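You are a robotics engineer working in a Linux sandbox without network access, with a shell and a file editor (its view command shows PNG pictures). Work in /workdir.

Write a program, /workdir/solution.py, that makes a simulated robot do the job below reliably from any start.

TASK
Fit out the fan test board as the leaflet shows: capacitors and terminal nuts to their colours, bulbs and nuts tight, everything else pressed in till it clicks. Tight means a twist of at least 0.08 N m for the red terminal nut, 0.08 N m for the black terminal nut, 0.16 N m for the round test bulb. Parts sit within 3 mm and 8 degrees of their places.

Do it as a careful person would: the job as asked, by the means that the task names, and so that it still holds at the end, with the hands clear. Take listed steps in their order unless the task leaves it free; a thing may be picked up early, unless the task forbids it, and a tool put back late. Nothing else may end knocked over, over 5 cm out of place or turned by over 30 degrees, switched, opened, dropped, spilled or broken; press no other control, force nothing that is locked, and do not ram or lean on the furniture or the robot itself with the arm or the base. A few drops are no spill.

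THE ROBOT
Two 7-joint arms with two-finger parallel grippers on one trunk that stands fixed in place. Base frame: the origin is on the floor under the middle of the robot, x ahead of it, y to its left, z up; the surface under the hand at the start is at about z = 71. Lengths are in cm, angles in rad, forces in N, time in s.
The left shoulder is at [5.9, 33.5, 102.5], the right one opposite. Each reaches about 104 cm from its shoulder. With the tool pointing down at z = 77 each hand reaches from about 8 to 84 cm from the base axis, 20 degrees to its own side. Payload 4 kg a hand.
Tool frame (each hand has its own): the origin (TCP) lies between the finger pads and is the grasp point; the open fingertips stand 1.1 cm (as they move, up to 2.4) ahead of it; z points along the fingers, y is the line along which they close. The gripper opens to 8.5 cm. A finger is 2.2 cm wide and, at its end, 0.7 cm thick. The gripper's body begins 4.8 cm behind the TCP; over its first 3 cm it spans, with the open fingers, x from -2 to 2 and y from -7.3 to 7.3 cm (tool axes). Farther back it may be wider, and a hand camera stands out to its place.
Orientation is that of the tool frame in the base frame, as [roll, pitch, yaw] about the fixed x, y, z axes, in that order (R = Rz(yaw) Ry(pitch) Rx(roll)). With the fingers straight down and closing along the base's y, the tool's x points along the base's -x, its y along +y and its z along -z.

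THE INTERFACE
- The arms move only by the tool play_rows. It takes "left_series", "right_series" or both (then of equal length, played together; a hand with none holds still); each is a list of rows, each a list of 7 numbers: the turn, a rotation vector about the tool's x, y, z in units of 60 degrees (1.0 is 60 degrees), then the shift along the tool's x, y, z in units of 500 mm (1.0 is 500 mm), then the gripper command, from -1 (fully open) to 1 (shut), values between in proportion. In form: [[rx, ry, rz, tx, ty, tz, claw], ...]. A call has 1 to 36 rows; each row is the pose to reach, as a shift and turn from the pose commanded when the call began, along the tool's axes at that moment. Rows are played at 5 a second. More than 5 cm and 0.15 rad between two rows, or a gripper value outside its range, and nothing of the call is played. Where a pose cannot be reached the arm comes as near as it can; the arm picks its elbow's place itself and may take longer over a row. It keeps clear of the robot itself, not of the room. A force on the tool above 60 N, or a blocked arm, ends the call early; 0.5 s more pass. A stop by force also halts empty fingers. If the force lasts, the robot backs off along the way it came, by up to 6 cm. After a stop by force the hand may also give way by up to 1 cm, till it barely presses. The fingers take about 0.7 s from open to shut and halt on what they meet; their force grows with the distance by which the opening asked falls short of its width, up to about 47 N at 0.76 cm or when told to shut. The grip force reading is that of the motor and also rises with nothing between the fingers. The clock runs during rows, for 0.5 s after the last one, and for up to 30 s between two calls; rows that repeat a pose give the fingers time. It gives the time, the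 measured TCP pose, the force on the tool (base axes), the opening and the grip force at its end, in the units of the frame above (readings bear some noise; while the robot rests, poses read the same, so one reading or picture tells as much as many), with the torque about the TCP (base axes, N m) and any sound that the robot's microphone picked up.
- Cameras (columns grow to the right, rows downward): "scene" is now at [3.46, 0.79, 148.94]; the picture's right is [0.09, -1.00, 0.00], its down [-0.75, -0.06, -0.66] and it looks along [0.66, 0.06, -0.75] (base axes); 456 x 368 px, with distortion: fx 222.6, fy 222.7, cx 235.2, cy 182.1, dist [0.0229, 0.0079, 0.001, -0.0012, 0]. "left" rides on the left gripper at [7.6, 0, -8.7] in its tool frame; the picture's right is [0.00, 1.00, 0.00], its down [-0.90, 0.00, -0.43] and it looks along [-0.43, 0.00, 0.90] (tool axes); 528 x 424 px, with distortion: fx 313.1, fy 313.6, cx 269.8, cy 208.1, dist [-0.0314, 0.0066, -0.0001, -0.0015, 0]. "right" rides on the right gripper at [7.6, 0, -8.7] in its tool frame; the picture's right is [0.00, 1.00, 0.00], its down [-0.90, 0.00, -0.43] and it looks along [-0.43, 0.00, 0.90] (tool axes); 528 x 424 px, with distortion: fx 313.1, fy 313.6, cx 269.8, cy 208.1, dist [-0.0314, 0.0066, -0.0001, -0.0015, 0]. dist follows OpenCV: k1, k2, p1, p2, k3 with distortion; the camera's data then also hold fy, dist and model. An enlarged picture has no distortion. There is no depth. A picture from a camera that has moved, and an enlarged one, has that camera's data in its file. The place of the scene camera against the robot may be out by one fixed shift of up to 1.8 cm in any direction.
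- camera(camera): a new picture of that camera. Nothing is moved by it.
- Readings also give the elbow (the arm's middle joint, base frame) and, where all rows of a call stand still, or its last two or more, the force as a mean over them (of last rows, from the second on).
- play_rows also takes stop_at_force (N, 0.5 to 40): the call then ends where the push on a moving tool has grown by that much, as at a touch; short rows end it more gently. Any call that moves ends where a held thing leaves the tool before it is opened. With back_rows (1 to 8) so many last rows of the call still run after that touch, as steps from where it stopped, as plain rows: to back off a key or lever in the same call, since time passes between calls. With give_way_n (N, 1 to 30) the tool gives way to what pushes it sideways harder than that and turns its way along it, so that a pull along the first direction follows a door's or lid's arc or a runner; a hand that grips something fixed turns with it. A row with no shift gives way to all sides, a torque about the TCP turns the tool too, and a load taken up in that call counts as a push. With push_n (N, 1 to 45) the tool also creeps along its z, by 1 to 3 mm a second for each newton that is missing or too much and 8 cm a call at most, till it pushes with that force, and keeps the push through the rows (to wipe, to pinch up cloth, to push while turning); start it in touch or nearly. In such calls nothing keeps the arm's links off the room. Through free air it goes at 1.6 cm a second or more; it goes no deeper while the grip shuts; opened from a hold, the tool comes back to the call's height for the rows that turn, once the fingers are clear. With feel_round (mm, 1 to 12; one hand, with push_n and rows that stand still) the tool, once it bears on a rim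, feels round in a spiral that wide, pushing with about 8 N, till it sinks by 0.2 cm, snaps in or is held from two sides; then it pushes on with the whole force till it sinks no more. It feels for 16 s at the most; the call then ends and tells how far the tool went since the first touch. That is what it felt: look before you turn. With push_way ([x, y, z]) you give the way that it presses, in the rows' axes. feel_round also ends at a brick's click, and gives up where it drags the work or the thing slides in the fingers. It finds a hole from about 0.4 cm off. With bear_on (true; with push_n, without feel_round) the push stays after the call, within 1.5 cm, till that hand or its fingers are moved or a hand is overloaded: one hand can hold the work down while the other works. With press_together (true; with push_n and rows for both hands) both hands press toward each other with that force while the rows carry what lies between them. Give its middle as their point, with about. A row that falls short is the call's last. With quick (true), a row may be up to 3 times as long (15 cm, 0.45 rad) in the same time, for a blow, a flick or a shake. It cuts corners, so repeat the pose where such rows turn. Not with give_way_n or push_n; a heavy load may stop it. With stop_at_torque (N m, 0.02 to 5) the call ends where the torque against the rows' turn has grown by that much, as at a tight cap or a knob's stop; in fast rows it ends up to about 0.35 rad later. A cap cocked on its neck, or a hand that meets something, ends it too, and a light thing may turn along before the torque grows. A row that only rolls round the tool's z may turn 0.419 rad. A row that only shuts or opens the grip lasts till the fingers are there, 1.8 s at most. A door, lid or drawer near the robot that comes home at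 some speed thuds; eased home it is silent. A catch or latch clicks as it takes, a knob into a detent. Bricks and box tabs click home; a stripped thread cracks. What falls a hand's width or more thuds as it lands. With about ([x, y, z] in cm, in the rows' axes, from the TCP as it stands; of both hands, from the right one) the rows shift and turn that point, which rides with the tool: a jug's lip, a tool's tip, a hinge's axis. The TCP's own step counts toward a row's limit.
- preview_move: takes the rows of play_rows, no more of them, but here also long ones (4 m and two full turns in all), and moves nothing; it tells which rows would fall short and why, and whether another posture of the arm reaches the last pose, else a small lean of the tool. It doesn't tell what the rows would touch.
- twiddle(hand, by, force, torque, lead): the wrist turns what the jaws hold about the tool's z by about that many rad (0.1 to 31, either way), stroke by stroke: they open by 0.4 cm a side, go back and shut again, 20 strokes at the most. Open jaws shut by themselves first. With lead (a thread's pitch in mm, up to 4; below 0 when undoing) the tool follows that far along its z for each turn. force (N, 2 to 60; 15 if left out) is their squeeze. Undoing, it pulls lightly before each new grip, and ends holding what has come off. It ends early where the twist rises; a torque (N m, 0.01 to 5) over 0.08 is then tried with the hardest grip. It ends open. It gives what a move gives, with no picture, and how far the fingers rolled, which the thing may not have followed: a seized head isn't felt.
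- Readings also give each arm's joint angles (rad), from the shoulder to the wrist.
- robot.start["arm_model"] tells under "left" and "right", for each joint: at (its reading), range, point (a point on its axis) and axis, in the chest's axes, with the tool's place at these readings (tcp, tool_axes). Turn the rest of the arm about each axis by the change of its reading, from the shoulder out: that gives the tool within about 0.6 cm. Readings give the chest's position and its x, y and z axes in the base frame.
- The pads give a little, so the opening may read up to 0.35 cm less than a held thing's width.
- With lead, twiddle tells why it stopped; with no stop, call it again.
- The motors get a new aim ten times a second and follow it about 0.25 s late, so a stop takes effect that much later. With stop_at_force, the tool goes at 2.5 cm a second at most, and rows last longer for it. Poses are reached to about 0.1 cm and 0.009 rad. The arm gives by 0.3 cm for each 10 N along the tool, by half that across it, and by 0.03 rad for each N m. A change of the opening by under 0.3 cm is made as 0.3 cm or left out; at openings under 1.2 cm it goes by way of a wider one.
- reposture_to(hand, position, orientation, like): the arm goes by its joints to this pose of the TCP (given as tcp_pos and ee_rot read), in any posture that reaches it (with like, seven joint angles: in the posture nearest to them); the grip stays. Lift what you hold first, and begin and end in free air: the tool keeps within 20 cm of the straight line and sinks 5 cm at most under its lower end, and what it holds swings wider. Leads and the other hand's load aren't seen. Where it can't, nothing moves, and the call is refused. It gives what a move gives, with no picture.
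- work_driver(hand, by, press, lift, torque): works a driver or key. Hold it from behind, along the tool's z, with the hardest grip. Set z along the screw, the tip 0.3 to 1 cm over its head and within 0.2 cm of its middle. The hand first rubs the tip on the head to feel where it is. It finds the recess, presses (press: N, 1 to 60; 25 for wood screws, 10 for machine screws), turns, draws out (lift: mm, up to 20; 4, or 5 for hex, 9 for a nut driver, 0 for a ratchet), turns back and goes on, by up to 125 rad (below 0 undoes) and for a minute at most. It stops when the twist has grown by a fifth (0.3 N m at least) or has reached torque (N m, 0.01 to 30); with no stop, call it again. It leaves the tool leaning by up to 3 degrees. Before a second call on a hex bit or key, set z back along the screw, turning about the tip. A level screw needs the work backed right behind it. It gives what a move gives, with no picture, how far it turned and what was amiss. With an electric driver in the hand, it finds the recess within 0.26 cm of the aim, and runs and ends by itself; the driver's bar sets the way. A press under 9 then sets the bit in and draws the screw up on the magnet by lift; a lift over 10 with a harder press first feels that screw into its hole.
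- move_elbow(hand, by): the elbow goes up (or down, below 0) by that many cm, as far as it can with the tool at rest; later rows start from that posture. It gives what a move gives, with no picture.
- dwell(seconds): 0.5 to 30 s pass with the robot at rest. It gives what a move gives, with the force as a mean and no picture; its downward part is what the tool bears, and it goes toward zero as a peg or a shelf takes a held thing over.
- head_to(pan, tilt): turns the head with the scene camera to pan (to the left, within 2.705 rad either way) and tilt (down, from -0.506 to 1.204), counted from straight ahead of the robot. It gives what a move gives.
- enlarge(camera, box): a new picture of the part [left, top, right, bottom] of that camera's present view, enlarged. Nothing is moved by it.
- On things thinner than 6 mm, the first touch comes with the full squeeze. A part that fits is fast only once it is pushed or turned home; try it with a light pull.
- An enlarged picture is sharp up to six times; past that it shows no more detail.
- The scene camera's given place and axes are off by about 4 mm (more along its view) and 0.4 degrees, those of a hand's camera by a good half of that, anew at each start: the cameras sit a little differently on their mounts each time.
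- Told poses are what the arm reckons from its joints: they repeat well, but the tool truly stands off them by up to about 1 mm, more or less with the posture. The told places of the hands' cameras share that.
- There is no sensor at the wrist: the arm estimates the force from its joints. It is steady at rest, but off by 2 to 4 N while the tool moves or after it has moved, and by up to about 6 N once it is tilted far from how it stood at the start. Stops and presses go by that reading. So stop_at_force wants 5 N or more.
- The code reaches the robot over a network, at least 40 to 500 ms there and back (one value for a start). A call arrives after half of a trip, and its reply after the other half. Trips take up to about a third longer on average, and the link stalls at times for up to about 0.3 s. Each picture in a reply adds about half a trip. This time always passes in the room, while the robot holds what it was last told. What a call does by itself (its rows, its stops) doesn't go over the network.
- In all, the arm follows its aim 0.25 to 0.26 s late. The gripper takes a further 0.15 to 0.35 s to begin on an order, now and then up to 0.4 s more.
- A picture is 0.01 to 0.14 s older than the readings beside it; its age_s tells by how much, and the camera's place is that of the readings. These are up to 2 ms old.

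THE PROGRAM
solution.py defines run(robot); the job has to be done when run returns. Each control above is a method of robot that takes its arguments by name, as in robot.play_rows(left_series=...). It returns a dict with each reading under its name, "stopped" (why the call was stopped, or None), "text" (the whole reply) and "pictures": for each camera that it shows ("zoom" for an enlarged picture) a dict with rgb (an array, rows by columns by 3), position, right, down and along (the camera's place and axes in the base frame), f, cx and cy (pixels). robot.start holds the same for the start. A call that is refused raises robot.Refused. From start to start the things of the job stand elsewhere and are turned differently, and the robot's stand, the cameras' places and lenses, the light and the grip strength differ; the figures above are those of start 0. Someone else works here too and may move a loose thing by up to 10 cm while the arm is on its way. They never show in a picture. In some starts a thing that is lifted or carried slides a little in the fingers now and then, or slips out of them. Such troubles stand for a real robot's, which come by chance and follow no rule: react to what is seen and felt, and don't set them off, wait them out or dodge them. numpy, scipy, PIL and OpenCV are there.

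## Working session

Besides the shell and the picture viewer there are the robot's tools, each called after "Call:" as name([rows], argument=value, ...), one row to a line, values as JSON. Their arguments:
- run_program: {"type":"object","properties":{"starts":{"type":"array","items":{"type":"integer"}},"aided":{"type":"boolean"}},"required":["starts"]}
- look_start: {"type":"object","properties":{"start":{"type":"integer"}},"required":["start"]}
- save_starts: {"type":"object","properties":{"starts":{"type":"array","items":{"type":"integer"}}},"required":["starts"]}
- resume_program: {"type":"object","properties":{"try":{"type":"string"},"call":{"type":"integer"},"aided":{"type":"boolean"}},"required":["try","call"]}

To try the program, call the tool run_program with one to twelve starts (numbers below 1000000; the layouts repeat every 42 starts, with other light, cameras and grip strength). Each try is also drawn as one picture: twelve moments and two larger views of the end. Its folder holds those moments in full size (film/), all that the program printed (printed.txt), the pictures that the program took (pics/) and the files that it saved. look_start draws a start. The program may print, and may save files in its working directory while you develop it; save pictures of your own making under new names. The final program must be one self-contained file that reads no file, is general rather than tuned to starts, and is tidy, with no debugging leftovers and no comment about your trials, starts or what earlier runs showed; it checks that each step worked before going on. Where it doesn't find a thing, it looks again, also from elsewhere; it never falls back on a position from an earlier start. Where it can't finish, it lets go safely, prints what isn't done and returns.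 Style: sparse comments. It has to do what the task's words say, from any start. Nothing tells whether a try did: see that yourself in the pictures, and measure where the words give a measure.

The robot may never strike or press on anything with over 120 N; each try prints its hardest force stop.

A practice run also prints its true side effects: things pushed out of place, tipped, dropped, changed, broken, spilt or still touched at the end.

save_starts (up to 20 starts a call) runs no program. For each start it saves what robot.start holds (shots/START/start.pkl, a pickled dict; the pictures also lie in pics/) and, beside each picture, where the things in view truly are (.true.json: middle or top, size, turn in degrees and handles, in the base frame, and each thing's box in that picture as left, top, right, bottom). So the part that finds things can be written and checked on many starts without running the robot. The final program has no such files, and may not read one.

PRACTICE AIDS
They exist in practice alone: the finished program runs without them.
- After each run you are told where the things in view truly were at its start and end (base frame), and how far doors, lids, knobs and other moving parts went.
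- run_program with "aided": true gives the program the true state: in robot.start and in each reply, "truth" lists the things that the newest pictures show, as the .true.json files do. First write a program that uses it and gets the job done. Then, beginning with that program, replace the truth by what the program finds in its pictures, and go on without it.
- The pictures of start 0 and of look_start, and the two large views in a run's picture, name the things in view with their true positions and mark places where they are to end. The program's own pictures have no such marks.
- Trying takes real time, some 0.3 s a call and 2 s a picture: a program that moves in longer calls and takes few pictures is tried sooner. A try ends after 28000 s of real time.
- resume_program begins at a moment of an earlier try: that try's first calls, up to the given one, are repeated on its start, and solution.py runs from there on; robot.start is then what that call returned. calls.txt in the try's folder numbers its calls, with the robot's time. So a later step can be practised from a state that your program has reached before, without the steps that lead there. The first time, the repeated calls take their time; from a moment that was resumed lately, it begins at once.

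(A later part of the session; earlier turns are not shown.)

```bash
cd /workdir && sed -n 1,290p dev/f_plan.py
```

```text
# ---------------------------------------------------------------- grasps and routes

@functools.lru_cache(None)
def hand_cloud(width, slack):
    """Points on the hand when its fingers stand slack off a part of this width; the coarsest come first."""
    corners, rest = [], []
    boxes = hand_boxes(width + 2 * slack)
    for k, (size, centre, R) in enumerate(boxes + hand_boxes(width)[0:12:6]):
        finger, pad = k < 12 or k >= len(boxes), k % 6 < 2 and k < 12 or k >= len(boxes)
        half = size / 2 + (0 if pad else 0.15 if finger else 0.5)
        counts = np.ceil(2 * half / (0.45 if pad else 1.1 if finger else 2.6)).astype(int) + 1
        steps = np.array(list(itertools.product(*[np.linspace(-1, 1, n) for n in counts])))
        outer = (np.abs(steps) == 1).sum(1)
        P = centre + steps * half @ R.T
        shown = (P[:, 2] > -21) & (P[:, 2] > -0.5 if k >= len(boxes) else True)
        corners.append(P[shown & (outer == 3)])
        rest.append(P[shown & (outer < 3) & (outer >= (2 if finger else 1))])
    return np.float32(np.vstack(corners + rest))


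def hand_distance(width, P):
    """How far the points, given in the tool frame, keep from the hand."""
    P = np.float32(P)
    P[..., 1] = np.abs(P[..., 1])
    return np.min([(np.abs((P - np.float32(c)) @ np.float32(R)) - np.float32(size / 2)).max(-1).min(-1)
                   for size, c, R in hand_boxes(width)[6:]], 0)


class Relief:
    """A height map of the bench, also grown sideways by some margins."""

    CELL, SIZE = 0.1, np.array([800, 1300])
    MARGINS = ((0.1, 0.12, np.inf), (0.3, 0.2, 1.2), (0.55, 0.25, 0.35))

    def __init__(self, bench, *skip):
        self.corner, self.inland = bench.origin[:2, 3] - (32, 62), bench.origin[:2, 3] - (8, 35)
        self.top = np.full(self.SIZE, bench.table, np.float32)
        for shape, T in bench.things(*skip) + bench.traces():
            for planes, corners in zip(shape.hulls, shape.corners):
                V, n = (apply(T, corners)[:, :2] - self.corner) / self.CELL, planes[:, :3] @ T[:3, :3].T
                low, high = (np.int32(v).clip(0, self.SIZE - 1) for v in (V.min(0), V.max(0) + 2))
                x, y = (self.corner[k] + self.CELL * np.arange(low[k], high[k]) - T[k, 3] for k in (0, 1))
                roof, floor = np.full((2, len(x), len(y)), 999.0) * [[[1]], [[-1]]]
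                for (a, b, c), d in zip(n, planes[:, 3]):
                    z = T[2, 3] - (a * x[:, None] + b * y + d) / (c if abs(c) > 1e-4 else 1e-4)
                    np.minimum(roof, z, roof) if c > -1e-4 else np.maximum(floor, z, floor)
                cells = self.top[low[0]:high[0], low[1]:high[1]]
                np.maximum(cells, np.where(roof >= floor, roof, 0), cells, casting="unsafe")
        self.layers = [cv2.dilate(self.top, self.brush(r)) for r, _, _ in self.MARGINS]
        self.wide = cv2.dilate(self.top, np.ones((31, 31), np.uint8))

    def brush(self, radius):
        return cv2.getStructuringElement(cv2.MORPH_ELLIPSE, (2 * round(radius / self.CELL) + 1,) * 2)

    def relax(self, by):
        """Lets the fingers brush against things, for a part that cannot be had otherwise."""
        self.layers[0] = cv2.erode(self.top, self.brush(by)) - 0.5 * by

    def cells(self, P):
        i, j = (np.int32((P[..., k] - np.float32(self.corner[k])) / self.CELL + 0.5).clip(0, self.SIZE[k] - 1)
                for k in (0, 1))
        return i * int(self.SIZE[1]) + j

    def crowding(self, T, cloud):
        """The cost of how near the cloud comes to things at each pose; infinite if it touches."""
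        cost = np.zeros(len(T))
        for k in range(0, len(T), 400):
            P = apply(np.float32(T[k:k + 400]), cloud)
            cells = self.cells(P)
            for layer, (_, above, price) in reversed(list(zip(self.layers, self.MARGINS))):
                cost[k:k + 400][(P[..., 2] < layer.take(cells) + above).any(1)] = price
        return cost

    def lift(self, T, cloud, room=1.5):
        """How far each pose has to rise to pass over everything with room to spare."""
        P = apply(np.float32(T), cloud)
        return (self.wide.take(self.cells(P)) + room - P[..., 2]).max(-1).clip(0)


class Grasps:
    """Tool poses in a part's frame, with the width between the pads and how poor each hold is."""

    def __init__(self, G, width, flaw):
        self.G, self.width, self.flaw = (np.array(a, float) for a in (G, width, flaw))

    def __getitem__(self, k):
        return Grasps(self.G[k], self.width[k], self.flaw[k])

    def __len__(self):
        return len(self.G)


# Per pair of faces: closing axis, width, height of their middle, half extents, least share under the pads, flaw.
JAWS = {"rocker": [(EX, 4.0, 1.3, (0, 1.05, 1.25), 0, 0), (EY, 2.2, 1.3, (1.95, 0, 1.25), 0, 0),
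                   (EZ, 3.1, 1.55, (1.0, 0.8, 0), 0.6, 2.5)],
        "regulator": [(EX, 4.0, 1.3, (0, 2.15, 1.25), 0, 0), (EY, 4.4, 1.3, (1.95, 0, 1.25), 0, 0)],
        "knob": [(EY, 2.54, 0.85, (0, 0, 0.75), 0.5, 0), (EZ, 1.8, 0.9, (0.8, 0.8, 0), 0.5, 1)],
        "lens": [(EY, 1.7, 1.5, (0, 0, 0.5), 0.6, 0), (EY, 1.2, 0.5, (0, 0, 0.4), 0.6, 0.3),
                 (EZ, 2.6, 1.3, (0.3, 0.3, 0), 0.8, 2.5)],
        "capacitor": [(EY, 2.4, 2.2, (0, 0, 2.2), 0.2, 0), (EZ, 4.6, 2.3, (0.8, 0.8, 0), 0.6, 1)],
        "fuse": [(EX, 4.6, 0.7, (0, 0.7, 0.4), 0.6, 0), (EY, 2.0, 0.7, (2.0, 0, 0.4), 0.3, 0),
                 (EY, 1.2, 1.75, (1.4, 0, 0.35), 0.45, 0.6), (EZ, 3.5, 0.65, (1.1, 0.3, 0), 0.8, 3.5)],
        "link": [(EX, 3.2, 1.1, (0, 0.45, 0.85), 0.45, 0), (EY, 1.4, 1.1, (1.35, 0, 0.85), 0.25, 0),
                 (EZ, 3.5, 0.45, (1.0, 0.3, 0), 0.9, 3.5)],
        "nut": [(EY, 2.44, 0.8, (0, 0, 0.8), 0.45, 0), (EZ, 1.6, 0.8, (0.8, 0.8, 0), 0.5, 1)],
        "bulb": [(EY, 4.5, 5.35, (0.7, 0, 0.7), 1, 0), (EY, 2.6, 1.4, (0, 0, 0.9), 0.6, 0),
                 *[(about(EX, a * DEG) @ EY, 4.5, 5.35, (0.4, 0, 0.4), 1, 2) for a in (-35, -18, 18, 35)]]}


@functools.lru_cache(None)
def grasps_of(family):
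    shape, found = next(k.shape for k in KINDS.values() if k.family == family), []
    for axis, width, height, half, least, flaw in JAWS[family]:
        patch = np.unique(np.array(list(itertools.product(np.linspace(-1, 1, 13), repeat=3))) * half, axis=0)
        tip, own = fingertip(width), []
        fingers = np.array(list(itertools.product(np.linspace(-1.2, 1.2, 9), (width / 2, -width / 2),
                                                  tip + 0.1 - np.arange(0, 4, 0.3))))
        fingers = np.vstack([fingers, hand_cloud(width, 0.0)[:120]])
        for a in np.arange(0, 360, 15) * DEG:
            R = frame(about(axis, a) @ (-EZ if axis is EX else np.cross(axis, EX)), axis)
            u, _, v = (patch @ R).T
            for depth, aside in itertools.product((0.35, 0.6, 0.85, 1.1, 1.4, 1.8, 2.3), np.arange(-3, 4) * 0.45):
                within = np.abs(u - aside) < 1.06
                front = v[within].min(initial=9) + depth
                under = within & (v < front)
                if under.mean() >= max(least, 0.01) and front < v.max() + 0.9:
                    G = pose(R, height * EZ + R @ (aside, 0, front - tip))
                    if shape.distance(apply(G, fingers)).min() > -0.04:
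                        off = 0.3 * abs(u[under].mean() - aside) + 0.1 * abs(aside) + 0.15 / (front - v[under].mean())
                        own.append((G, np.hypot(u[under].std(), v[under].std()), off + 1.2 * (depth < 0.5)))
        firmest = min(0.7, max(o[1] for o in own))
        found += [(G, width, flaw + off + 2 * max(0, 1 - firm / firmest) ** 2) for G, firm, off in own]
    return Grasps(*zip(*found))


def makeshift_grasps(shape, T):
    """All pinches from above that would lift a part lying at T, be it by a corner or a pin."""
    P = np.stack(np.meshgrid(*[np.arange(a, b + 0.05, 0.11) for a, b in zip(shape.low, shape.high)]), -1)
    P, up, found = P[np.abs(shape.distance(P) + 0.04) < 0.06], T[2, :3], []
    for yaw, tilt, roll in itertools.product(range(0, 180, 12), range(-45, 46, 15), (0, -14, 14)):
        R = T[:3, :3].T @ about(EZ, yaw * DEG) @ about(EX, roll * DEG) @ about(EY, tilt * DEG) @ FINGERS_DOWN
        Q = P @ R
        x, y, z = Q.T
        for aside in np.arange(x.min() - 0.5, x.max() + 0.6, 0.35):
            outward = np.abs(x - aside) - 1.1
            for front in z[outward < 0].min() + np.array([0.45, 0.7, 1.0, 1.5, 2.1]):
                inset = np.minimum(-outward, front - z)
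                under, well_under = Q[inset > 0], y[inset > 0.25]
                if len(well_under) < 15:
                    continue
                low, high = under[:, 1].min(), under[:, 1].max()
                slope = max(high - well_under.max(), well_under.min() - low) / 0.25
                if slope > 0.6 or not 1 < high - low < 7.8:
                    continue
                touch = under[under[:, 1] > high - 0.1].mean(0) - under[under[:, 1] < low + 0.1].mean(0)
                askew, way = np.hypot(touch[0], touch[2]) / touch[1], up @ R
                passed = y[(np.abs(x - way[0] - aside) < 1.1) & (z - way[2] < front)]
                if askew < 0.4 and np.all((passed > low - 0.1) & (passed < high + 0.1)):
                    width = round(5 * (high - low + 0.05)) / 5
                    G = pose(R, R @ (aside, (low + high) / 2, front - fingertip(width)))
                    flaw = 3 * slope + 4 * askew + 0.5 / inset.max() ** 2
                    found += [(G @ twin, width, flaw) for twin in pose(yaws(180))]
    return Grasps(*zip(*found))


def single(grasp):
    return Grasps([grasp.G], [grasp.width], [grasp.flaw])


class Step:
    """A move with a part: what to do, by which arm, with which grasp, where; and the cost of its whole route."""

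    def __init__(self, cost=np.inf, action=None, arm=None, grasp=None, T=None, slack=0.5):
        self.cost, self.arm, self.grasp, self.T, self.slack = cost, arm, grasp, T, slack
        self.action = action if np.isfinite(cost) else None

    def __lt__(self, other):
        return self.cost < other.cost


GAZE = np.array([-0.43, 0, 0.903])
HANDOVER, SET_DOWN = 2.2, 2.6


def straight_up(T):
    """The way out from between a tool's fingers that is nearest to upward."""
    y = T[..., :3, 1]
    return unit(EZ - y * y[..., 2:])


def hold_costs(arm, relief, poses, grasps, lean=50, care=1.0, slacks=(0.5, 0.3, 0.17)):
    """The cost of each grasp on the part at each pose, and the slack that the fingers may have there."""
    T = poses[:, None] @ grasps.G
    tilt, slant = np.arccos(-T[..., 2, 2].clip(-1, 1)) / DEG, np.arccos(-(T[..., 2, :3] @ GAZE).clip(-1, 1)) / DEG
    awkward = 0.6 * (tilt / 40) ** 2 + 0.5 * ((slant - 40).clip(0) / 25) ** 2
    cost = grasps.flaw + care * awkward + 4 * T[..., 2, 1] ** 2
    cost[(tilt > lean) | (np.abs(T[..., 2, 1]) > 0.55)] = np.inf
    slack, use = np.zeros(cost.shape), np.isfinite(cost)
    if use.any():
        strain = arm.link.solve(T[use])[1]
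        cost[use] += np.where(strain < 0.85, 1.3 * strain ** 2, np.inf)
    for width in np.unique(grasps.width):
        use = np.isfinite(cost) & (grasps.width == width)
        U, crowd, room = T[use], np.full(use.sum(), np.inf), np.zeros(use.sum())
        for k, s in enumerate(slacks):
            cloud, todo = hand_cloud(width, s), np.nonzero(crowd > 0.7 * k * k)[0]
            todo = todo[np.isfinite(relief.crowding(U[todo], cloud[:160]))]
            price = relief.crowding(U[todo], cloud) + 0.7 * k * k
            aslant = np.abs(U[todo, 2, 1]) > 0.1
            above = U[todo[aslant]]
            above[:, :3, 3] += 1.2 * straight_up(above)
            price[aslant] += relief.crowding(above, cloud)
            better = price < crowd[todo]
            crowd[todo[better]], room[todo[better]] = price[better], s
        cost[use] += crowd
        slack[use] = room
    return cost, slack


def relay(kind, givers, giving, takers, taking):
    """The cheapest way to pass the part between two hands: the cost, the giver's index and the taker's grasp."""
    twins = kind.twins[::6] if kind.round else kind.twins
    i, j = (np.argsort(c)[:n][np.isfinite(np.sort(c)[:n])] for c, n in ((giving, 90), (taking, 90)))
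    i, j, k = (a.ravel() for a in np.meshgrid(i, j, np.arange(len(twins))))
    offset = inv(givers.G[i]) @ twins[k] @ takers.G[j]
    apart = np.arccos(offset[:, 2, 2].clip(-1, 1)) / DEG
    bound = giving[i] + taking[j] + HANDOVER + ((apart - 115) / 70) ** 2
    order = np.array([n for n in np.argsort(bound) if apart[n] > 74], int)
    best = np.inf, None, None
    for batch in np.split(order, np.arange(250, len(order), 250)):
        if not len(batch) or bound[batch[0]] > best[0] - 0.1:
            break
        for a, b in set(zip(givers.width[i[batch]], takers.width[j[batch]])):
            n, cloud = batch[(givers.width[i[batch]] == a) & (takers.width[j[batch]] == b)], hand_cloud(b, 0.45)
            n = n[hand_distance(a, apply(offset[n], cloud[:160])) > 0.2][:40]
            if len(n):
                room = np.minimum(hand_distance(a, apply(offset[n], cloud)),
                                  hand_distance(a + 0.8, apply(offset[n], hand_cloud(b, 0.0))) + 0.1)
                cost = np.where(room > 0.2, bound[n] + 3 * (0.6 - room).clip(0), np.inf)
                m = n[cost.argmin()]
                if cost.min() < best[0]:
                    best = cost.min(), i[m], Grasps(twins[k[m]] @ takers.G[j[m]], b, takers.flaw[j[m]])
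    return best


class Planner:
    """Finds the cheapest route for a part: straight in, through the other hand, or by way of a free spot."""

    def __init__(self, arms, bench, part, job, *without):
        self.arms, self.bench, self.part, self.kind, self.job = arms, bench, part, part.kind, job
        self.relief, self.grasps, self.ends = Relief(bench, part, *without), grasps_of(part.kind.family), {}
        self.here = next((arm.T for arm in arms if arm.part is part), part.T)[:3, 3]
        for bad in part.bad_holds:
            alike = (self.grasps.width == bad.width) & (np.abs(self.grasps.G[:, 2, 2] - bad.G[2, 2]) < 0.25)
            self.grasps = Grasps(self.grasps.G, self.grasps.width, self.grasps.flaw + 0.7 * alike)

    def other(self, arm):
        return self.arms[self.arms[0] is arm]

    def seating(self, arm, grasps):
        """The cost of fitting the part with each grasp, and the best of the poses that come to the same."""
        poses, family = self.bench.board @ self.job.seat @ self.kind.twins, self.kind.family
        cost = hold_costs(arm, self.relief, poses, grasps, 9 if family == "nut" else 47, 2.0, (0.35,))[0]
        pinch = grasps.G[:, :3, 3] + grasps.G[:, :3, 2] * (fingertip(grasps.width) - 0.7)[:, None]
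        cost += grasps.flaw + 0.8 * np.linalg.norm(pinch[:, :2], axis=1)
        if family == "bulb":  # the camera has to see the base past the globe
            eye = unit(apply(grasps.G, arm.mount[None, :3, 3])[:, 0] - self.kind.shape.globe[1])
            cost += 0.1 * (54 - np.arccos(eye[:, 2]) / DEG).clip(0, 25)
        if family in ("nut", "bulb"):
            use = np.isfinite(cost)
            cost[use] += np.where(arm.link.is_steady((poses[:, None] @ grasps.G)[use]), 0, np.inf)
            ahead = np.mean([np.roll(cost, k, 0).clip(None, 12) for k in range(7)], 0)
            cost = np.where(np.isfinite(np.roll(cost, 3, 0)), (cost + ahead) / 2, np.inf)
        return cost.min(0), poses[cost.argmin(0)]

    def spots(self):
        """Points of the table and the mats, and what it costs that they are uneven, hemmed in or out of the way."""
        relief, top = self.relief, self.relief.top
        spots = apply(self.bench.origin, np.array([(x, y, 0) for x in np.arange(-18, 9) for y in np.arange(-44, 45)]))
        steps = cv2.morphologyEx(top, cv2.MORPH_GRADIENT, np.ones((3, 3), np.uint8))
        level, room = (cv2.distanceTransform(np.uint8(free), cv2.DIST_L2, 5).take(relief.cells(spots)) * relief.CELL
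                       for free in (steps < 0.2, top < self.bench.table + 1.2))
        spots[:, 2] = top.take(relief.cells(spots))
        return spots, (5 * (self.kind.shape.reach + 0.5 - level).clip(0) - room.clip(0, 6.5) + 20 * (room == 0)
                       + 0.2 * (np.abs(spots[:, 0] - 53) - 10).clip(0))

    def clearing(self, between_arms=False):
```

```bash
cd /workdir && sed -n 290,540p dev/f_plan.py
```

```text
    def clearing(self, between_arms=False):
        """A level spot with room around it: near the part, or where both arms reach it."""
        spots, cost = self.spots
        far = 0.2 * np.abs(spots[:, 1]) if between_arms else 0.06 * np.linalg.norm(spots - self.here, axis=1)
        return spots[(cost + far).argmin()]

    def resting(self, rest, spot):
        """The part in this rest on the spot, in twelve turns."""
        R, shape = yaws(30) @ rest, self.kind.shape
        return pose(R, spot + EZ * ((shape.middle - shape.points) @ rest[2]).max() - R @ shape.middle)

    def seat_costs(self):
        return {arm: self.seating(arm, self.grasps)[0] for arm in self.arms}

    def stands(self):
        """Where the part may be stood upright, and the cost of going on from there."""
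        plate = apply(self.bench.board, np.array([-6.8, -2.5, 0]))
        is_free = np.ptp(self.relief.top.take(self.relief.cells(grid(plate, self.kind.shape.reach + 0.7, 0.15)))) < 0.1
        spots = plate if is_free else self.clearing(), self.clearing(True)
        poses = np.vstack([self.resting(UPRIGHT, spot) for spot in spots])
        onward = np.full(len(poses), np.inf)
        for arm in self.arms:
            good = np.argsort(self.seat_costs[arm])[:40]
            cost = hold_costs(arm, self.relief, poses, self.grasps[good], slacks=(0.5,))[0] + self.seat_costs[arm][good]
            onward = np.minimum(onward, cost.min(1))
        onward = onward.reshape(2, -1, 1 if self.kind.round else 6)
        return poses, SET_DOWN + (onward.min(1, keepdims=True) + np.zeros(onward.shape) + [[[0]], [[0.6]]]).ravel()

    def standing(self, arm, grasps):
        if self.kind.family not in ("rocker", "regulator", "knob", "capacitor", "nut"):
            return np.full(len(grasps), np.inf), np.zeros((len(grasps), 4, 4))
        poses, onward = self.stands
        cost = hold_costs(arm, self.relief, poses, grasps, 47, 1.5, (0.5,))[0] + onward[:, None]
        return cost.min(0), poses[cost.argmin(0)]

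    def ending(self, arm):
        """For each grasp, the cost of going on without another handover."""
        if arm not in self.ends:
            cost = self.seat_costs[arm].copy()
            if cost.min() > SET_DOWN + self.seat_costs[self.other(arm)].min() - 1:
                firm = np.nonzero(self.grasps.flaw < 0.8)[0]
                cost[firm] = np.minimum(cost[firm], self.standing(arm, self.grasps[firm])[0])
            self.ends[arm] = cost
        return self.ends[arm]

    def onward(self, arm, grasps, costs):
        """Of these grasps at these costs, the one with the cheapest route: its index and the step that follows."""
        other = self.other(arm)
        cost, poses = self.seating(arm, grasps)
        k = (cost + costs).argmin()
        best = Step(cost[k] + costs[k], "insert", arm, grasps[k], poses[k]), k
        if best[0].cost > costs.min() + SET_DOWN + 0.5:
            cost, poses = self.standing(arm, grasps)
            k = (cost + costs).argmin()
            best = min(best, (Step(cost[k] + costs[k], "set down", arm, grasps[k], poses[k]), k))
        if best[0].cost > costs.min() + HANDOVER + 0.5:
            cost, k, taken = relay(self.kind, grasps, costs, self.grasps, self.ending(other))
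            best = min(best, (Step(cost, "hand over", other, taken), k))
        if best[0].cost > costs.min() + 2 * HANDOVER + self.ending(arm).min() + 1.5:
            level = np.round(self.grasps.G[:, 2, 2], 2)
            middle = [np.where((level == z) & (self.grasps.width == w), self.grasps.flaw, np.inf).argmin()
                      for z in (1, 0.87, 0.5, 0) for w in np.unique(self.grasps.width)]
            for m in set(middle):
                between_hands = self.grasps[[m]]
                cost, k, taken = relay(self.kind, grasps, costs, between_hands, between_hands.flaw)
                if cost + HANDOVER < best[0].cost:
                    cost = relay(self.kind, between_hands, np.array([cost]), self.grasps, self.ending(arm))[0]
                    best = min(best, (Step(cost, "hand over", other, taken), k))
        return best

    def picks(self, arm, T):
        """The ways for an arm to take the part where it lies."""
        if self.kind.round and abs(T[2, 2]) < 0.995:
            T = pose(frame(T[:3, 2], np.cross(EZ, T[:3, 2])), T[:3, 3])
        poses = T @ self.kind.twins
        cost, slack = hold_costs(arm, self.relief, poses, self.grasps)
        twin = cost.argmin(0)
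        cost, slack = cost.min(0), slack[twin, np.arange(len(twin))]
        use = np.argsort(cost)[:min(150, np.isfinite(cost).sum())]
        return self.grasps[use], cost[use], poses[twin[use]], slack[use]

    def from_rest(self, T):
        best = Step()
        for arm in self.arms:
            grasps, costs, poses, slack = self.picks(arm, T)
            if len(costs) and costs.min() < best.cost:
                step, k = self.onward(arm, grasps, costs)
                if step < best:
                    best = Step(step.cost, "pick", arm, grasps[k], poses[k], slack[k])
        return best

    def from_hand(self, arm):
        """The next step with the held part; a grasp that is nearly as planned goes on as planned."""
        step = self.onward(arm, single(arm.grasp), np.zeros(1))[0]
        if np.all(np.less(gap(arm.grasp.G, arm.planned.G), (0.35, 0.12))):
            planned = self.onward(arm, single(arm.planned), np.full(1, 1.5))[0] if step.cost > HANDOVER else step
            step = min(step, planned)
        return step

    def aside(self, arm, grasp):
        """How to put the part down out of the way, in whichever rest is easiest."""
        poses, spot = [], self.clearing(self.part.setbacks % 2 == 1)
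        for rest in self.kind.rests:
            spun = rest @ yaws(5 if self.kind.round else 180)
            poses.append(self.resting(spun[(spun[:, 2] @ grasp.G[:3, 2]).argmin()], spot))
        if self.kind.name == "bulb":
            holders = [self.bench.mats["left"] @ shift(*at, self.kind.in_holder) for at in HOLDERS["bulb"]]
            poses += [T @ self.kind.twins for T in holders
                      if self.relief.top.take(self.relief.cells(T[:3, 3])) < T[2, 3] + 3]
        poses = np.vstack(poses)
        cost = hold_costs(arm, self.relief, poses, single(grasp), 60, slacks=(0.5,))[0][:, 0]
        return Step(cost.min(), "set down", arm, grasp, poses[cost.argmin()])

    def to_clearing(self):
        """How to take the part only to put it down elsewhere."""
        best = Step()
        for arm in self.arms:
            grasps, costs, poses, slack = self.picks(arm, self.part.T)
            for k in range(min(5, len(costs))):
                cost = costs[k] + self.aside(arm, grasps[k]).cost
                best = min(best, Step(cost, "shift", arm, grasps[k], poses[k], slack[k]))
        return best

    def rescue(self):
        """How to lift the part out of a tight spot by any pinch at all."""
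        grasps, best = makeshift_grasps(self.kind.shape, self.part.T), Step()
        tried = sum(np.einsum("nij,ij->n", grasps.G[:, :3, :3], bad.G[:3, :3]) > 2.8 for bad in self.part.bad_holds)
        for arm in self.arms:
            (cost,), (slack,) = hold_costs(arm, self.relief, self.part.T[None], grasps)
            k = (cost + tried).argmin()
            best = min(best, Step((cost + tried)[k], "shift", arm, grasps[k], self.part.T, slack[k]))
        return best

    def nudge(self):
        """A push with shut fingers that slides the part free: the arm, where the tool starts, and its way."""
        T, shape, crowded = self.part.T, self.kind.shape, Relief(self.bench)
        skin, tip = apply(T, shape.skin[:, :3]), Grasps([shift(z=-fingertip(0))], [0], [0])
        best = np.inf, None, None, None

        def caught(way):
            return (skin[:, 2] < self.relief.top.take(self.relief.cells(skin + way)) - 0.25).sum()

        for heading, arm in itertools.product(yaws(22.5), self.arms):
            leans = about(unit(np.cross(self.part.centre - arm.link.shoulder, EZ)), np.array([0, 20, 35]) * DEG)
            R = (leans[:, None] @ heading @ yaws(90) @ FINGERS_DOWN).reshape(-1, 3, 3)
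            places = np.array(list(itertools.product(-np.arange(1, 5, 0.25), (0, -0.6, 0.6), (-0.45, 0.1))))
            starts = pose(R, (self.part.centre + places @ heading.T)[:, None]).reshape(-1, 4, 4)
            cost = hold_costs(arm, crowded, starts, tip, slacks=(0.0,))[0][:, 0]
            cost += np.repeat(np.abs(places) @ (1, 1, 0) + places[:, 2], len(R))
            start = starts[cost.argmin()] @ tip.G[0]
            for far in (1.0, 2.0, 3.2):
                ways = np.outer(np.arange(0.2, far + 0.3, 0.2), heading[:, 0])
                if (cost.min() > best[0] or not np.isfinite(cost.min()) or max(map(caught, ways)) > caught(0) + 1
                        or np.isinf(self.relief.crowding(pose(None, ways) @ start, hand_cloud(0, 0.0))).any()):
                    break
                after = min(self.picks(a, moved(T, far * heading[:, 0]))[1].min(initial=8) for a in self.arms)
                best = min(best, (cost.min() + after + 0.3 * far, arm, start, ways[-1]), key=first_of)
        return best[1:]

    def meeting(self, giver, held, taker, taken):
        """Where to hold the part so that the other hand can take it."""
        zs = held.G[:3, 2], taken.G[:3, 2]
        own = frame(zs[0] - zs[1], zs[0] + zs[1] + 1e-3 * held.G[:3, 0])
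        lines = [about(EZ, a * DEG) @ about(EX, b * DEG) @ EY * -giver.link.side
                 for a in (-30, 0, 30) for b in (-20, 0, 20)]
        R = (np.array([frame(line, -EZ) for line in lines])[:, None] @ yaws(20)).reshape(-1, 3, 3) @ own.T
        R = R[np.maximum(R[:, 2] @ zs[0], R[:, 2] @ zs[1]) < 0.15]
        spots = apply(self.bench.origin, np.array([(x, y, 4) for x in (-9, -2) for y in (-23, -11, 0, 11, 23)]))
        T = pose(R, spots[:, None] - R @ self.kind.shape.middle).reshape(-1, 4, 4)
        hands = (giver, held, (0, 7)), (taker, taken, (0, 13))

        def strain(T):
            worst = np.array([arm.link.solve(T @ g.G @ shift(z=-back))[1] for arm, g, backs in hands for back in backs])
            return np.where(worst.max(0) < 0.85, (worst ** 2).sum(0), np.inf)

        T = T[np.argsort(strain(T))[:200]]
        T[:, 2, 3] += np.max([self.relief.lift(T @ g.G @ shift(z=-back), hand_cloud(float(g.width), 0.5))
                              for _, g, backs in hands for back in backs], 0)
        centre = apply(T, self.kind.shape.middle[None])[:, 0]
        below = self.relief.top.take(self.relief.cells(centre))
        cost = strain(T) + 0.06 * (centre[:, 2] - below) + 0.4 * (below > self.bench.table + 3) - 0.02 * centre[:, 0]
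        return T[cost.argmin()] if np.isfinite(cost.min()) else None


def centred(width, z, tilts):
    """Tool poses that pinch a part's axis at height z from above, leaning by each of the tilts."""
    R = about(EY, np.array(tilts) * DEG) @ FINGERS_DOWN
    return Grasps(pose(R, z * EZ - R[:, :, 2] * (fingertip(width) - 1.1)), np.full(len(R), width), np.zeros(len(R)))


TURNING = {"nut": centred(2.48, 1.4, [0]), "bulb": centred(4.5, 5.35, [0, 15, -15, 30, -30, 45, -45])}


def strokes(arm, relief, T, grasps):
    """The handiest stroke that screws in a part standing at T: its cost, its grasp, and its first and last turn."""
    poses = T @ pose(about(EZ, -np.arange(24) * 15 * DEG))
    cost, best = hold_costs(arm, relief, poses, grasps, 47, 1.0, (0.35,))[0], (np.inf, None, 0, 0)
    for k in range(len(grasps)):
        wrist = arm.link.solve(poses @ grasps.G[k])[0][:, 6]
        cost[~arm.link.is_steady(poses @ grasps.G[k]), k] = np.inf
        for first in range(24):
            run = (first + np.arange(21)) % 24
            fine = np.isfinite(cost[run, k]) & (np.abs(np.diff(wrist[run], prepend=wrist[first])) < 1)
            for n in range(3, np.argmin([*fine, False]) + 1):
                price = cost[run[:n], k].max() + 14 / n
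                if price < best[0]:
                    best = price, grasps[k], -first * 15 * DEG, -(first + n - 1) * 15 * DEG
    return best


class Job:
    """A place on the board and its kind of part.

    The heights are those of the part's foot: when it is home, when it meets the rim, how far below the rim it has
    surely entered, and how far above home it has surely been caught. A thread has a pitch, and a run in rad."""

    def __init__(self, name, x, y, home, rim, entry, catch, pitch=0.0, run=0.0):
        self.kind, self.seat, self.pitch, self.run = KINDS[name], shift(x, y, home), pitch, run
        self.depth, self.entry, self.catch = rim - home, entry, catch
        self.part, self.done, self.proud, self.turned = None, False, 0.0, 0.0

    def takes(self, kind, T, board):
        """Whether a part at this pose stands in this place."""
        T = inv(board @ self.seat) @ T
        return kind is self.kind and np.hypot(*T[:2, 3]) < 0.6 and -0.6 < T[2, 3] < self.depth + 0.6 and T[2, 2] > 0.9

    def receive(self, part, board):
        self.proud, self.turned = float(np.clip((inv(board @ self.seat) @ part.T)[2, 3], 0, self.depth)), 0.0
        self.part, part.bay, part.held = part, self.seat, False

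    def __str__(self):
        return f"{self.kind.name} at ({self.seat[0, 3]:.1f}, {self.seat[1, 3]:.1f}) on the board"


def jobs():
    """The steps of the leaflet, in order."""
    return [*[Job("rocker", 0, y, -1.1, 0, 0.3, -0.1) for y in BAYS],
            Job("regulator", 0, 11.2, -1.1, 0, 0.3, -0.1),
            Job("knob", 0, 11.2, 1.6, 2.7, 0.5, -0.3),
            Job("lens", 0, 5, -1.0, 0, 0.45, -0.3),
            *[Job(c + " capacitor", ROW, y, 0.1, 1.4, 0.5, 0.0) for c, y in zip(RING_COLOURS, BAYS)],
            *[Job("fuse", -ROW, y, 1.4, 2.5, 0.3, 0.1) for y in FUSE_BAYS],
            *[Job("link", -ROW, y, 0.25, 1.3, 0.5, -0.3) for y in BAYS[:2]],
            *[Job(c + " nut", -ROW, y, 0.55, 1.8, 0.3, 0.35, 0.12, 35) for c, y in TERMINALS.items()],
            *[Job("bulb", ROW, y, 0.8, 2.95, 0.85, 0.35, 0.36, 17) for y in SOCKETS]]
```

```bash
cd /workdir && cat dev/e_bench.py
```

```text
# ---------------------------------------------------------------- what stands where

class Part:
    """One of the twenty parts. T is its pose while it lies loose, bay its pose on the board once it is fitted,
    trace about where it was left if it has been lost, and faith how much speaks for which of its ends is which."""

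    def __init__(self, kind):
        self.kind, self.shape = kind, kind.shape
        self.T = self.bay = self.last_seen = self.trace = None
        self.held, self.astray, self.setbacks, self.bad_holds = False, False, 0, []
        self.faith = 0.0

    @property
    def centre(self):
        return apply(self.T, self.shape.middle)

    def lose(self):
        self.last_seen, self.trace, self.T, self.bay = self.centre, None if self.held else self.T, None, None
        self.held, self.astray, self.setbacks = False, True, self.setbacks + 1


def leaflet_shape():
    """The room that the leaflet and its stand take up behind the board."""
    s = Shape()
    s._hull(np.array([(x, y, z) for y in (-25.1, 17.5) for x, z in ((20, -4.5), (20, -3.9), (34.7, 22.8), (42, -4.5))]))
    return s.finish()


LEAFLET = leaflet_shape()


def overlap(kind, T, things):
    """The share of the part's core that lies inside other things."""
    P = apply(T, kind.core)
    inside = np.zeros(len(P), bool)
    for shape, U in things:
        if np.linalg.norm(apply(U, shape.middle) - P[0]) < shape.reach + 2 * kind.shape.reach:
            inside |= shape.distance(apply(inv(U), P)) < -0.1
    return inside.mean()


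class Bench:
    """The board, the two mats and the parts, as last seen. Origin is the middle of the bench."""

    def __init__(self, jobs):
        self.jobs, self.parts = jobs, [Part(job.kind) for job in jobs]
        self.board = self.origin = None
        self.mats, self.false_finds = {}, []

    @property
    def table(self):
        return self.board[2, 3] - BOARD_HEIGHT

    def take_bearings(self, mat):
        """Reckons the bench's middle from the board or from the right mat, whichever stands more squarely."""
        T = max(self.board, moved(mat, -MAT_PLACES["right"]), key=lambda T: T[0, 0])
        self.origin = shift(*T[:2, 3], self.board[2, 3])

    def loose(self):
        return [p for p in self.parts if p.T is not None and p.bay is None and not p.held]

    def things(self, *skip):
        return [(BOARD, self.board), (LEAFLET, self.origin), *[(MATS[side], T) for side, T in self.mats.items()],
                *[(p.shape, self.board @ p.bay) for p in self.parts if p.bay is not None and p not in skip],
                *[(p.shape, p.T) for p in self.loose() if p not in skip]]

    def traces(self):
        return [(p.shape, p.trace) for p in self.parts if p.T is None and p.trace is not None]

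    def grounds(self, centre, radius, on_board):
        """Free points of the table, the mats and perhaps the plate around a spot, grouped by how a part leans there."""
        P = grid([*centre[:2], self.table], radius, 0.25)
        x, y, _ = apply(inv(self.origin), P).T
        P = P[(x > -23) & (y > -50) & ((x < 20) | (np.abs(y + 3.8) > 21))]
        over = (np.abs(apply(inv(self.board), P)[:, :2]) < (11.3, 16.3)).all(1)
        P[over, 2] = self.board[2, 3]
        P = P if on_board else P[~over]
        for shape, T in self.things():
            if shape.reach < 5:
                near = np.nonzero(np.linalg.norm(P - apply(T, shape.middle), axis=1) < shape.reach)[0]
                P = np.delete(P, near[shape.distance(apply(inv(T), P[near] + 1.1 * EZ)) < 0], 0)
        slopes = []
        for T in self.mats.values():
            beyond = apply(inv(T), P)[:, [0, 1, 0, 1]] * (1, 1, -1, -1) - np.tile(MAT_SIZE, 2) / 2
            for k, out in enumerate((EX, EY, -EX, -EY)):
                edge = (beyond.argmax(1) == k) & (np.abs(beyond[:, k] - 0.5) < 1.2) & (P[:, 2] < T[2, 3])
                slopes.append((about(T[:3, :3] @ np.cross(EZ, out), 18 * DEG),
                               P[edge] + np.outer(MAT_HEIGHT - 0.33 * beyond[edge, k], EZ)))
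            P[:, 2] = np.maximum(P[:, 2], T[2, 3] * (beyond.max(1) < 0.2))
        return [(UPRIGHT, P), *slopes]

    def places(self, kind, grounds, fallen):
        places = [(rest, *ground) for rest in (kind.rests if fallen else kind.usual) for ground in grounds]
        mat = self.mats.get("right" if kind.name == "lens" else "left")
        if kind.in_holder and mat is not None:
            height, play = kind.in_holder + kind.shape.low[2], 1.25 * (kind.name == "link")
            spots = [grid(apply(mat, np.array([*at, height])), play, 0.25) for at in HOLDERS[kind.name]]
            places.append((UPRIGHT, UPRIGHT, np.vstack(spots)))
        for job in self.jobs:
            if fallen and job.kind is kind and not job.part:
                heights = np.arange(0, job.depth + 0.3, 0.25) + kind.shape.low[2]
                places.append((UPRIGHT, UPRIGHT, apply(self.board @ job.seat, np.outer(heights, EZ))))
        return places

    def is_seated(self, kind, T):
        return any(job.takes(kind, T, self.board) for job in self.jobs if not job.part)

    def miss(self, part, score):
        """Gives up a part that was not to be had; if it also looked wrong close up, that is held against the spot."""
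        if score < DOUBTFUL and part.setbacks:
            self.false_finds.append((part.kind, part.T))
        part.lose()

    def likelihood(self, kind, T):
        """Less than 1 for an unusual pose, and for a spot where such a part has been taken to be in error."""
        errors = sum(k is kind and kind.differ(T, U)[0] < 2.5 for k, U in self.false_finds)
        return 0.7 ** errors * (0.8 if T[2, 2] < -0.9 else 0.55 if self.is_seated(kind, T) else 1)

    def settle(self, kind, T, views, others, rough=True):
        """Fits a guess to the pictures that show it; gives its score and its pose."""
        top = apply(T, kind.shape.middle)[None] + 0.5 * EZ
        views = [v for v in views if v.clear(top, [(BOARD, self.board)] * int(top[0, 2] < self.board[2, 3]))[0]]
        if len(views) < 2:
            return None, T
        if rough:
            T = fit(kind.shape, T, views, (0.45, 0.35, 0.25), belief((1, 1, 0.1), (0.025, 0.025, 0.3)), others, 3)
        T = fit(kind.shape, T, views, (0.3, 0.2, 0.15, 0.1), belief((1, 1, 0.4), (0.15, 0.15, 0.3)), others, 2)
        return judge(kind.shape, T, views, others, kind.colour), T

    def check_mats(self, views, centre):
        """Seeks a mat near the centre afresh, in case it has been moved."""
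        for side, T in self.mats.items():
            if np.linalg.norm((T[:3, 3] - centre)[:2]) < 22:
                others = [(shape, U) for shape, U in self.things() if shape is not MATS[side]]
                score = judge(MATS[side], T, views, others, COLOURS.index("mat"))
                found = locate(MATS[side], "mat", T, views, 13, 30, others) if score < 0.3 else (0, T)
                note('  mat', side, score, found[0], (found[1] - T)[:2, 3])  #D
                if found[0] > max(0.25, score + 0.08):
                    self.mats[side] = found[1]

    def sort_out(self, views, centre, radius, wanted, fallen):
        """Checks the parts that the pictures should show, then seeks the missing ones of the wanted kinds."""
        for part in self.loose():
            score, T = self.settle(part.kind, part.T, views, self.things(part), False)
            if score is not None:
                part.last_seen, part.T = part.centre, T if score > SURE else None
        missing = [p for p in self.parts if p.T is None and p.bay is None and not p.held and p.kind.name in wanted]
        if not missing:
            return
        cues, known, found = [Cues(v, 1.0) for v in views], self.things(), []
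        grounds = self.grounds(centre, radius, fallen)
        for kind in dict.fromkeys(p.kind for p in missing):
            count = sum(p.kind is kind for p in missing)
            tries = guesses(kind, self.places(kind, grounds, fallen), cues, 8 + 5 * count + 6 * fallen)
            found += [(*self.settle(kind, T, views, known), kind) for T in tries]
        found = [(score * self.likelihood(kind, T), T, kind) for score, T, kind in found if score]
        while missing and found:
            found.sort(key=first_of)
            score, T, kind = found.pop()
            if score < DOUBTFUL:
                break
            part = next((p for p in missing if p.kind is kind), None)
            others = self.things()[int(self.is_seated(kind, T)):]
            if part and overlap(kind, T, others) < (0.25 if kind.name == "bulb" else 0.1):
                part.T, part.trace, part.faith = T, None, 0.5 if fallen else 1.5
                missing.remove(part)
                part.score = score  #D
        self.left_over = found  #D
        for part in self.loose():
            part.T = self.settle(part.kind, part.T, views, self.things(part), False)[1]
            for view in views if part.kind.family == "capacitor" else ():
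                part.T = right_way_round(part, part.T, view, self.things(part))


SURE, DOUBTFUL = 0.3, 0.22
CLOSE_UP = (0.2, 0.14, 0.1, 0.07, 0.05)


def close_fit(shape, T, view, others, info, wide=()):
    return fit(shape, T, [view], wide + CLOSE_UP, info, others, play=0.005)


def end_over_end(T, length):
    return T @ pose(about(EY, np.pi), length * EZ)


def end_vote(kind, T, view, others):
    """How much the colour of a capacitor's visible end speaks for this pose; below zero it speaks against it."""
    ends = (0, -1), (kind.shape.high[2], 1)
    facing, z, out = max((unit(view.eye - apply(T, z * EZ)) @ T[:3, 2] * out, z, out) for z, out in ends)
    disc, rim = (apply(T, r * yaws(18)[:, 0] + z * EZ) for r in (0.5, 1.1))
    disc = disc[view.clear(disc, in_line(kind.shape, T, view, others))]
    if facing < 0.22 or len(disc) < 8:
        return 0.0
    colour = np.median(view.colours(disc), 0) + 10
    if kind.name.startswith("white"):  # the metal end can glare, so a bright end proves little
        return out * np.clip(5 - 8 * colour.mean() / np.percentile(view.colours(rim).mean(1) + 10, 70), -1, 3)
    hue = np.array(PALETTE[COLOURS[kind.colour]][:2])
    return out * np.clip(4 - 8 * np.log(colour[:2] / colour[1:]) @ hue / (hue @ hue), -3, 3)


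def right_way_round(part, T, view, others):
    """The pose, turned end over end once the pictures taken so far speak against it."""
    kind, shape = part.kind, part.shape

    def edge_vote(lengths):
        tries = [close_fit(shape, end_over_end(T, z), view, others, belief(0.2, 0.02)) for z in lengths]
        best, U = max(((support(shape, U, view, others), U) for U in tries), key=first_of)
        return U, support(shape, T, view, others) - best

    if kind.family == "capacitor":
        other, vote = end_over_end(T, shape.high[2]), end_vote(kind, T, view, others)
        if vote and kind.name.startswith("white") and np.linalg.norm(view.eye - T[:3, 3]) < 0.025 * view.f:
            edges = edge_vote([shape.high[2]])[1]
            vote += np.clip(edges - np.clip(edges, -5, 5), -3, 3)
    elif kind.family == "rocker":
        other, edges = edge_vote([2.6, shape.high[2]])
        vote = np.clip(edges / 2, -3, 3)
    else:
        return T
    faith = min(part.faith + vote, 4)
    part.faith = abs(faith)
    if faith < 0 or vote < 0: note('  FAITH', part.kind.name, faith, vote)  #D
    return T if faith >= 0 else other


# Per reason for doubt: the margin by which a slid pose has to fit better (0: none is sought), what a turn in the
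# fingers costs for each rad, and how many degrees it may come to.
DOUBTS = {None: (0, 20, 0), "new": (6, 20, 8), "touched": (0, 6, 0), "failed": (2.5, 4, 35),
          "slid": (0.5, 20, 35), "knocked": (0.5, 5, 35), "swung": (0.5, 3, 122)}


def fit_held(kind, expected, tool, width, view, others, doubt):
    """The pose of a held part: one of the expected, of which the first is the likeliest, unless it has slid."""
    shape, axes, by_globe = kind.shape, tool[:3, :3], kind.name == "bulb" and width > 3.6
    margin, stiffness, widest = DOUBTS[doubt]
    tight = belief((0.1, 0.06, 0.15), (0.015, 0.025, 0.015), axes)
    loose = belief((0.4, 0.06, 0.4), (0.015, 0.01 if by_globe else 0.25, 0.015), axes)
    core = apply(inv(tool) @ expected[0], kind.core)
    outside = np.maximum(np.abs(core[:, 0]) - 1.1, core[:, 2] - fingertip(width)).clip(0)
    pivot = tool @ pose(None, core[outside < outside.min() + 0.1].mean(0))

    def rank(T):
        turned = min(kind.differ(T, U)[1] for U in expected)
        too_far = max(0, turned - (widest + 4) * DEG) if margin else 0
        return support(shape, T, view, others) - stiffness * turned - 60 * too_far

    stayed = [close_fit(shape, T, view, others, tight) for T in expected]
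    best = stayed[np.argmax([rank(T) - 1.5 * k for k, T in enumerate(stayed)])]
    RATIO[:] = [rank(T) for T in stayed]  #D
    if margin:
        swings = [0] if by_globe else np.linspace(-widest, widest, 1 + 2 * int(np.ceil(widest / 17.5)))
        shifts = [(0, 0, 0), *(0.6 * about(EY, np.arange(0, 360, 45 if by_globe else 90) * DEG)[:, 0])]
        tries = [pivot @ pose(about(EY, a * DEG), d) @ inv(pivot) @ expected[0] for a in swings for d in shifts]
        tries = sorted((fit(shape, T, [view], (0.45, 0.3, 0.2), loose, others, 2, 0.005) for T in tries), key=rank)
        slid = max((close_fit(shape, T, view, others, loose) for T in tries[-7:] + expected), key=rank)
        RATIO.append(rank(slid))  #D
        best = slid if rank(slid) > rank(best) + np.clip(rank(best) + 1.5, 0.5, margin) else best
    return point_bulb(shape, best, axes[:, 1], view, others) if by_globe else best


def point_bulb(shape, T, closing, view, others):
    """Swings a bulb about its globe to where the picture shows its base, unless that is hidden."""
    globe, across = apply(T, shape.globe[1]), np.cross(closing, T[:3, 2])
    if angle(view.eye - globe, T[:3, 2]) < 46 * DEG or not view.clear(apply(T, EZ[None]), others)[0]:
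        return T
    swings = [(a, 0) for a in np.arange(-39, 40, 1.5)]
    swings += itertools.product(range(-39, 40, 3), (-12, -8, -4, 4, 8, 12))
    tries = [pose(turn((a * closing + b * across) * DEG), globe) @ moved(T, -globe) for a, b in swings]
    scores = np.array([support(shape, U, view, others, 0.25, 0.08) for U in tries])
    return tries[(scores - np.abs(swings) @ (0.08, 0.12)).argmax()]


RATIO = []  #D
```

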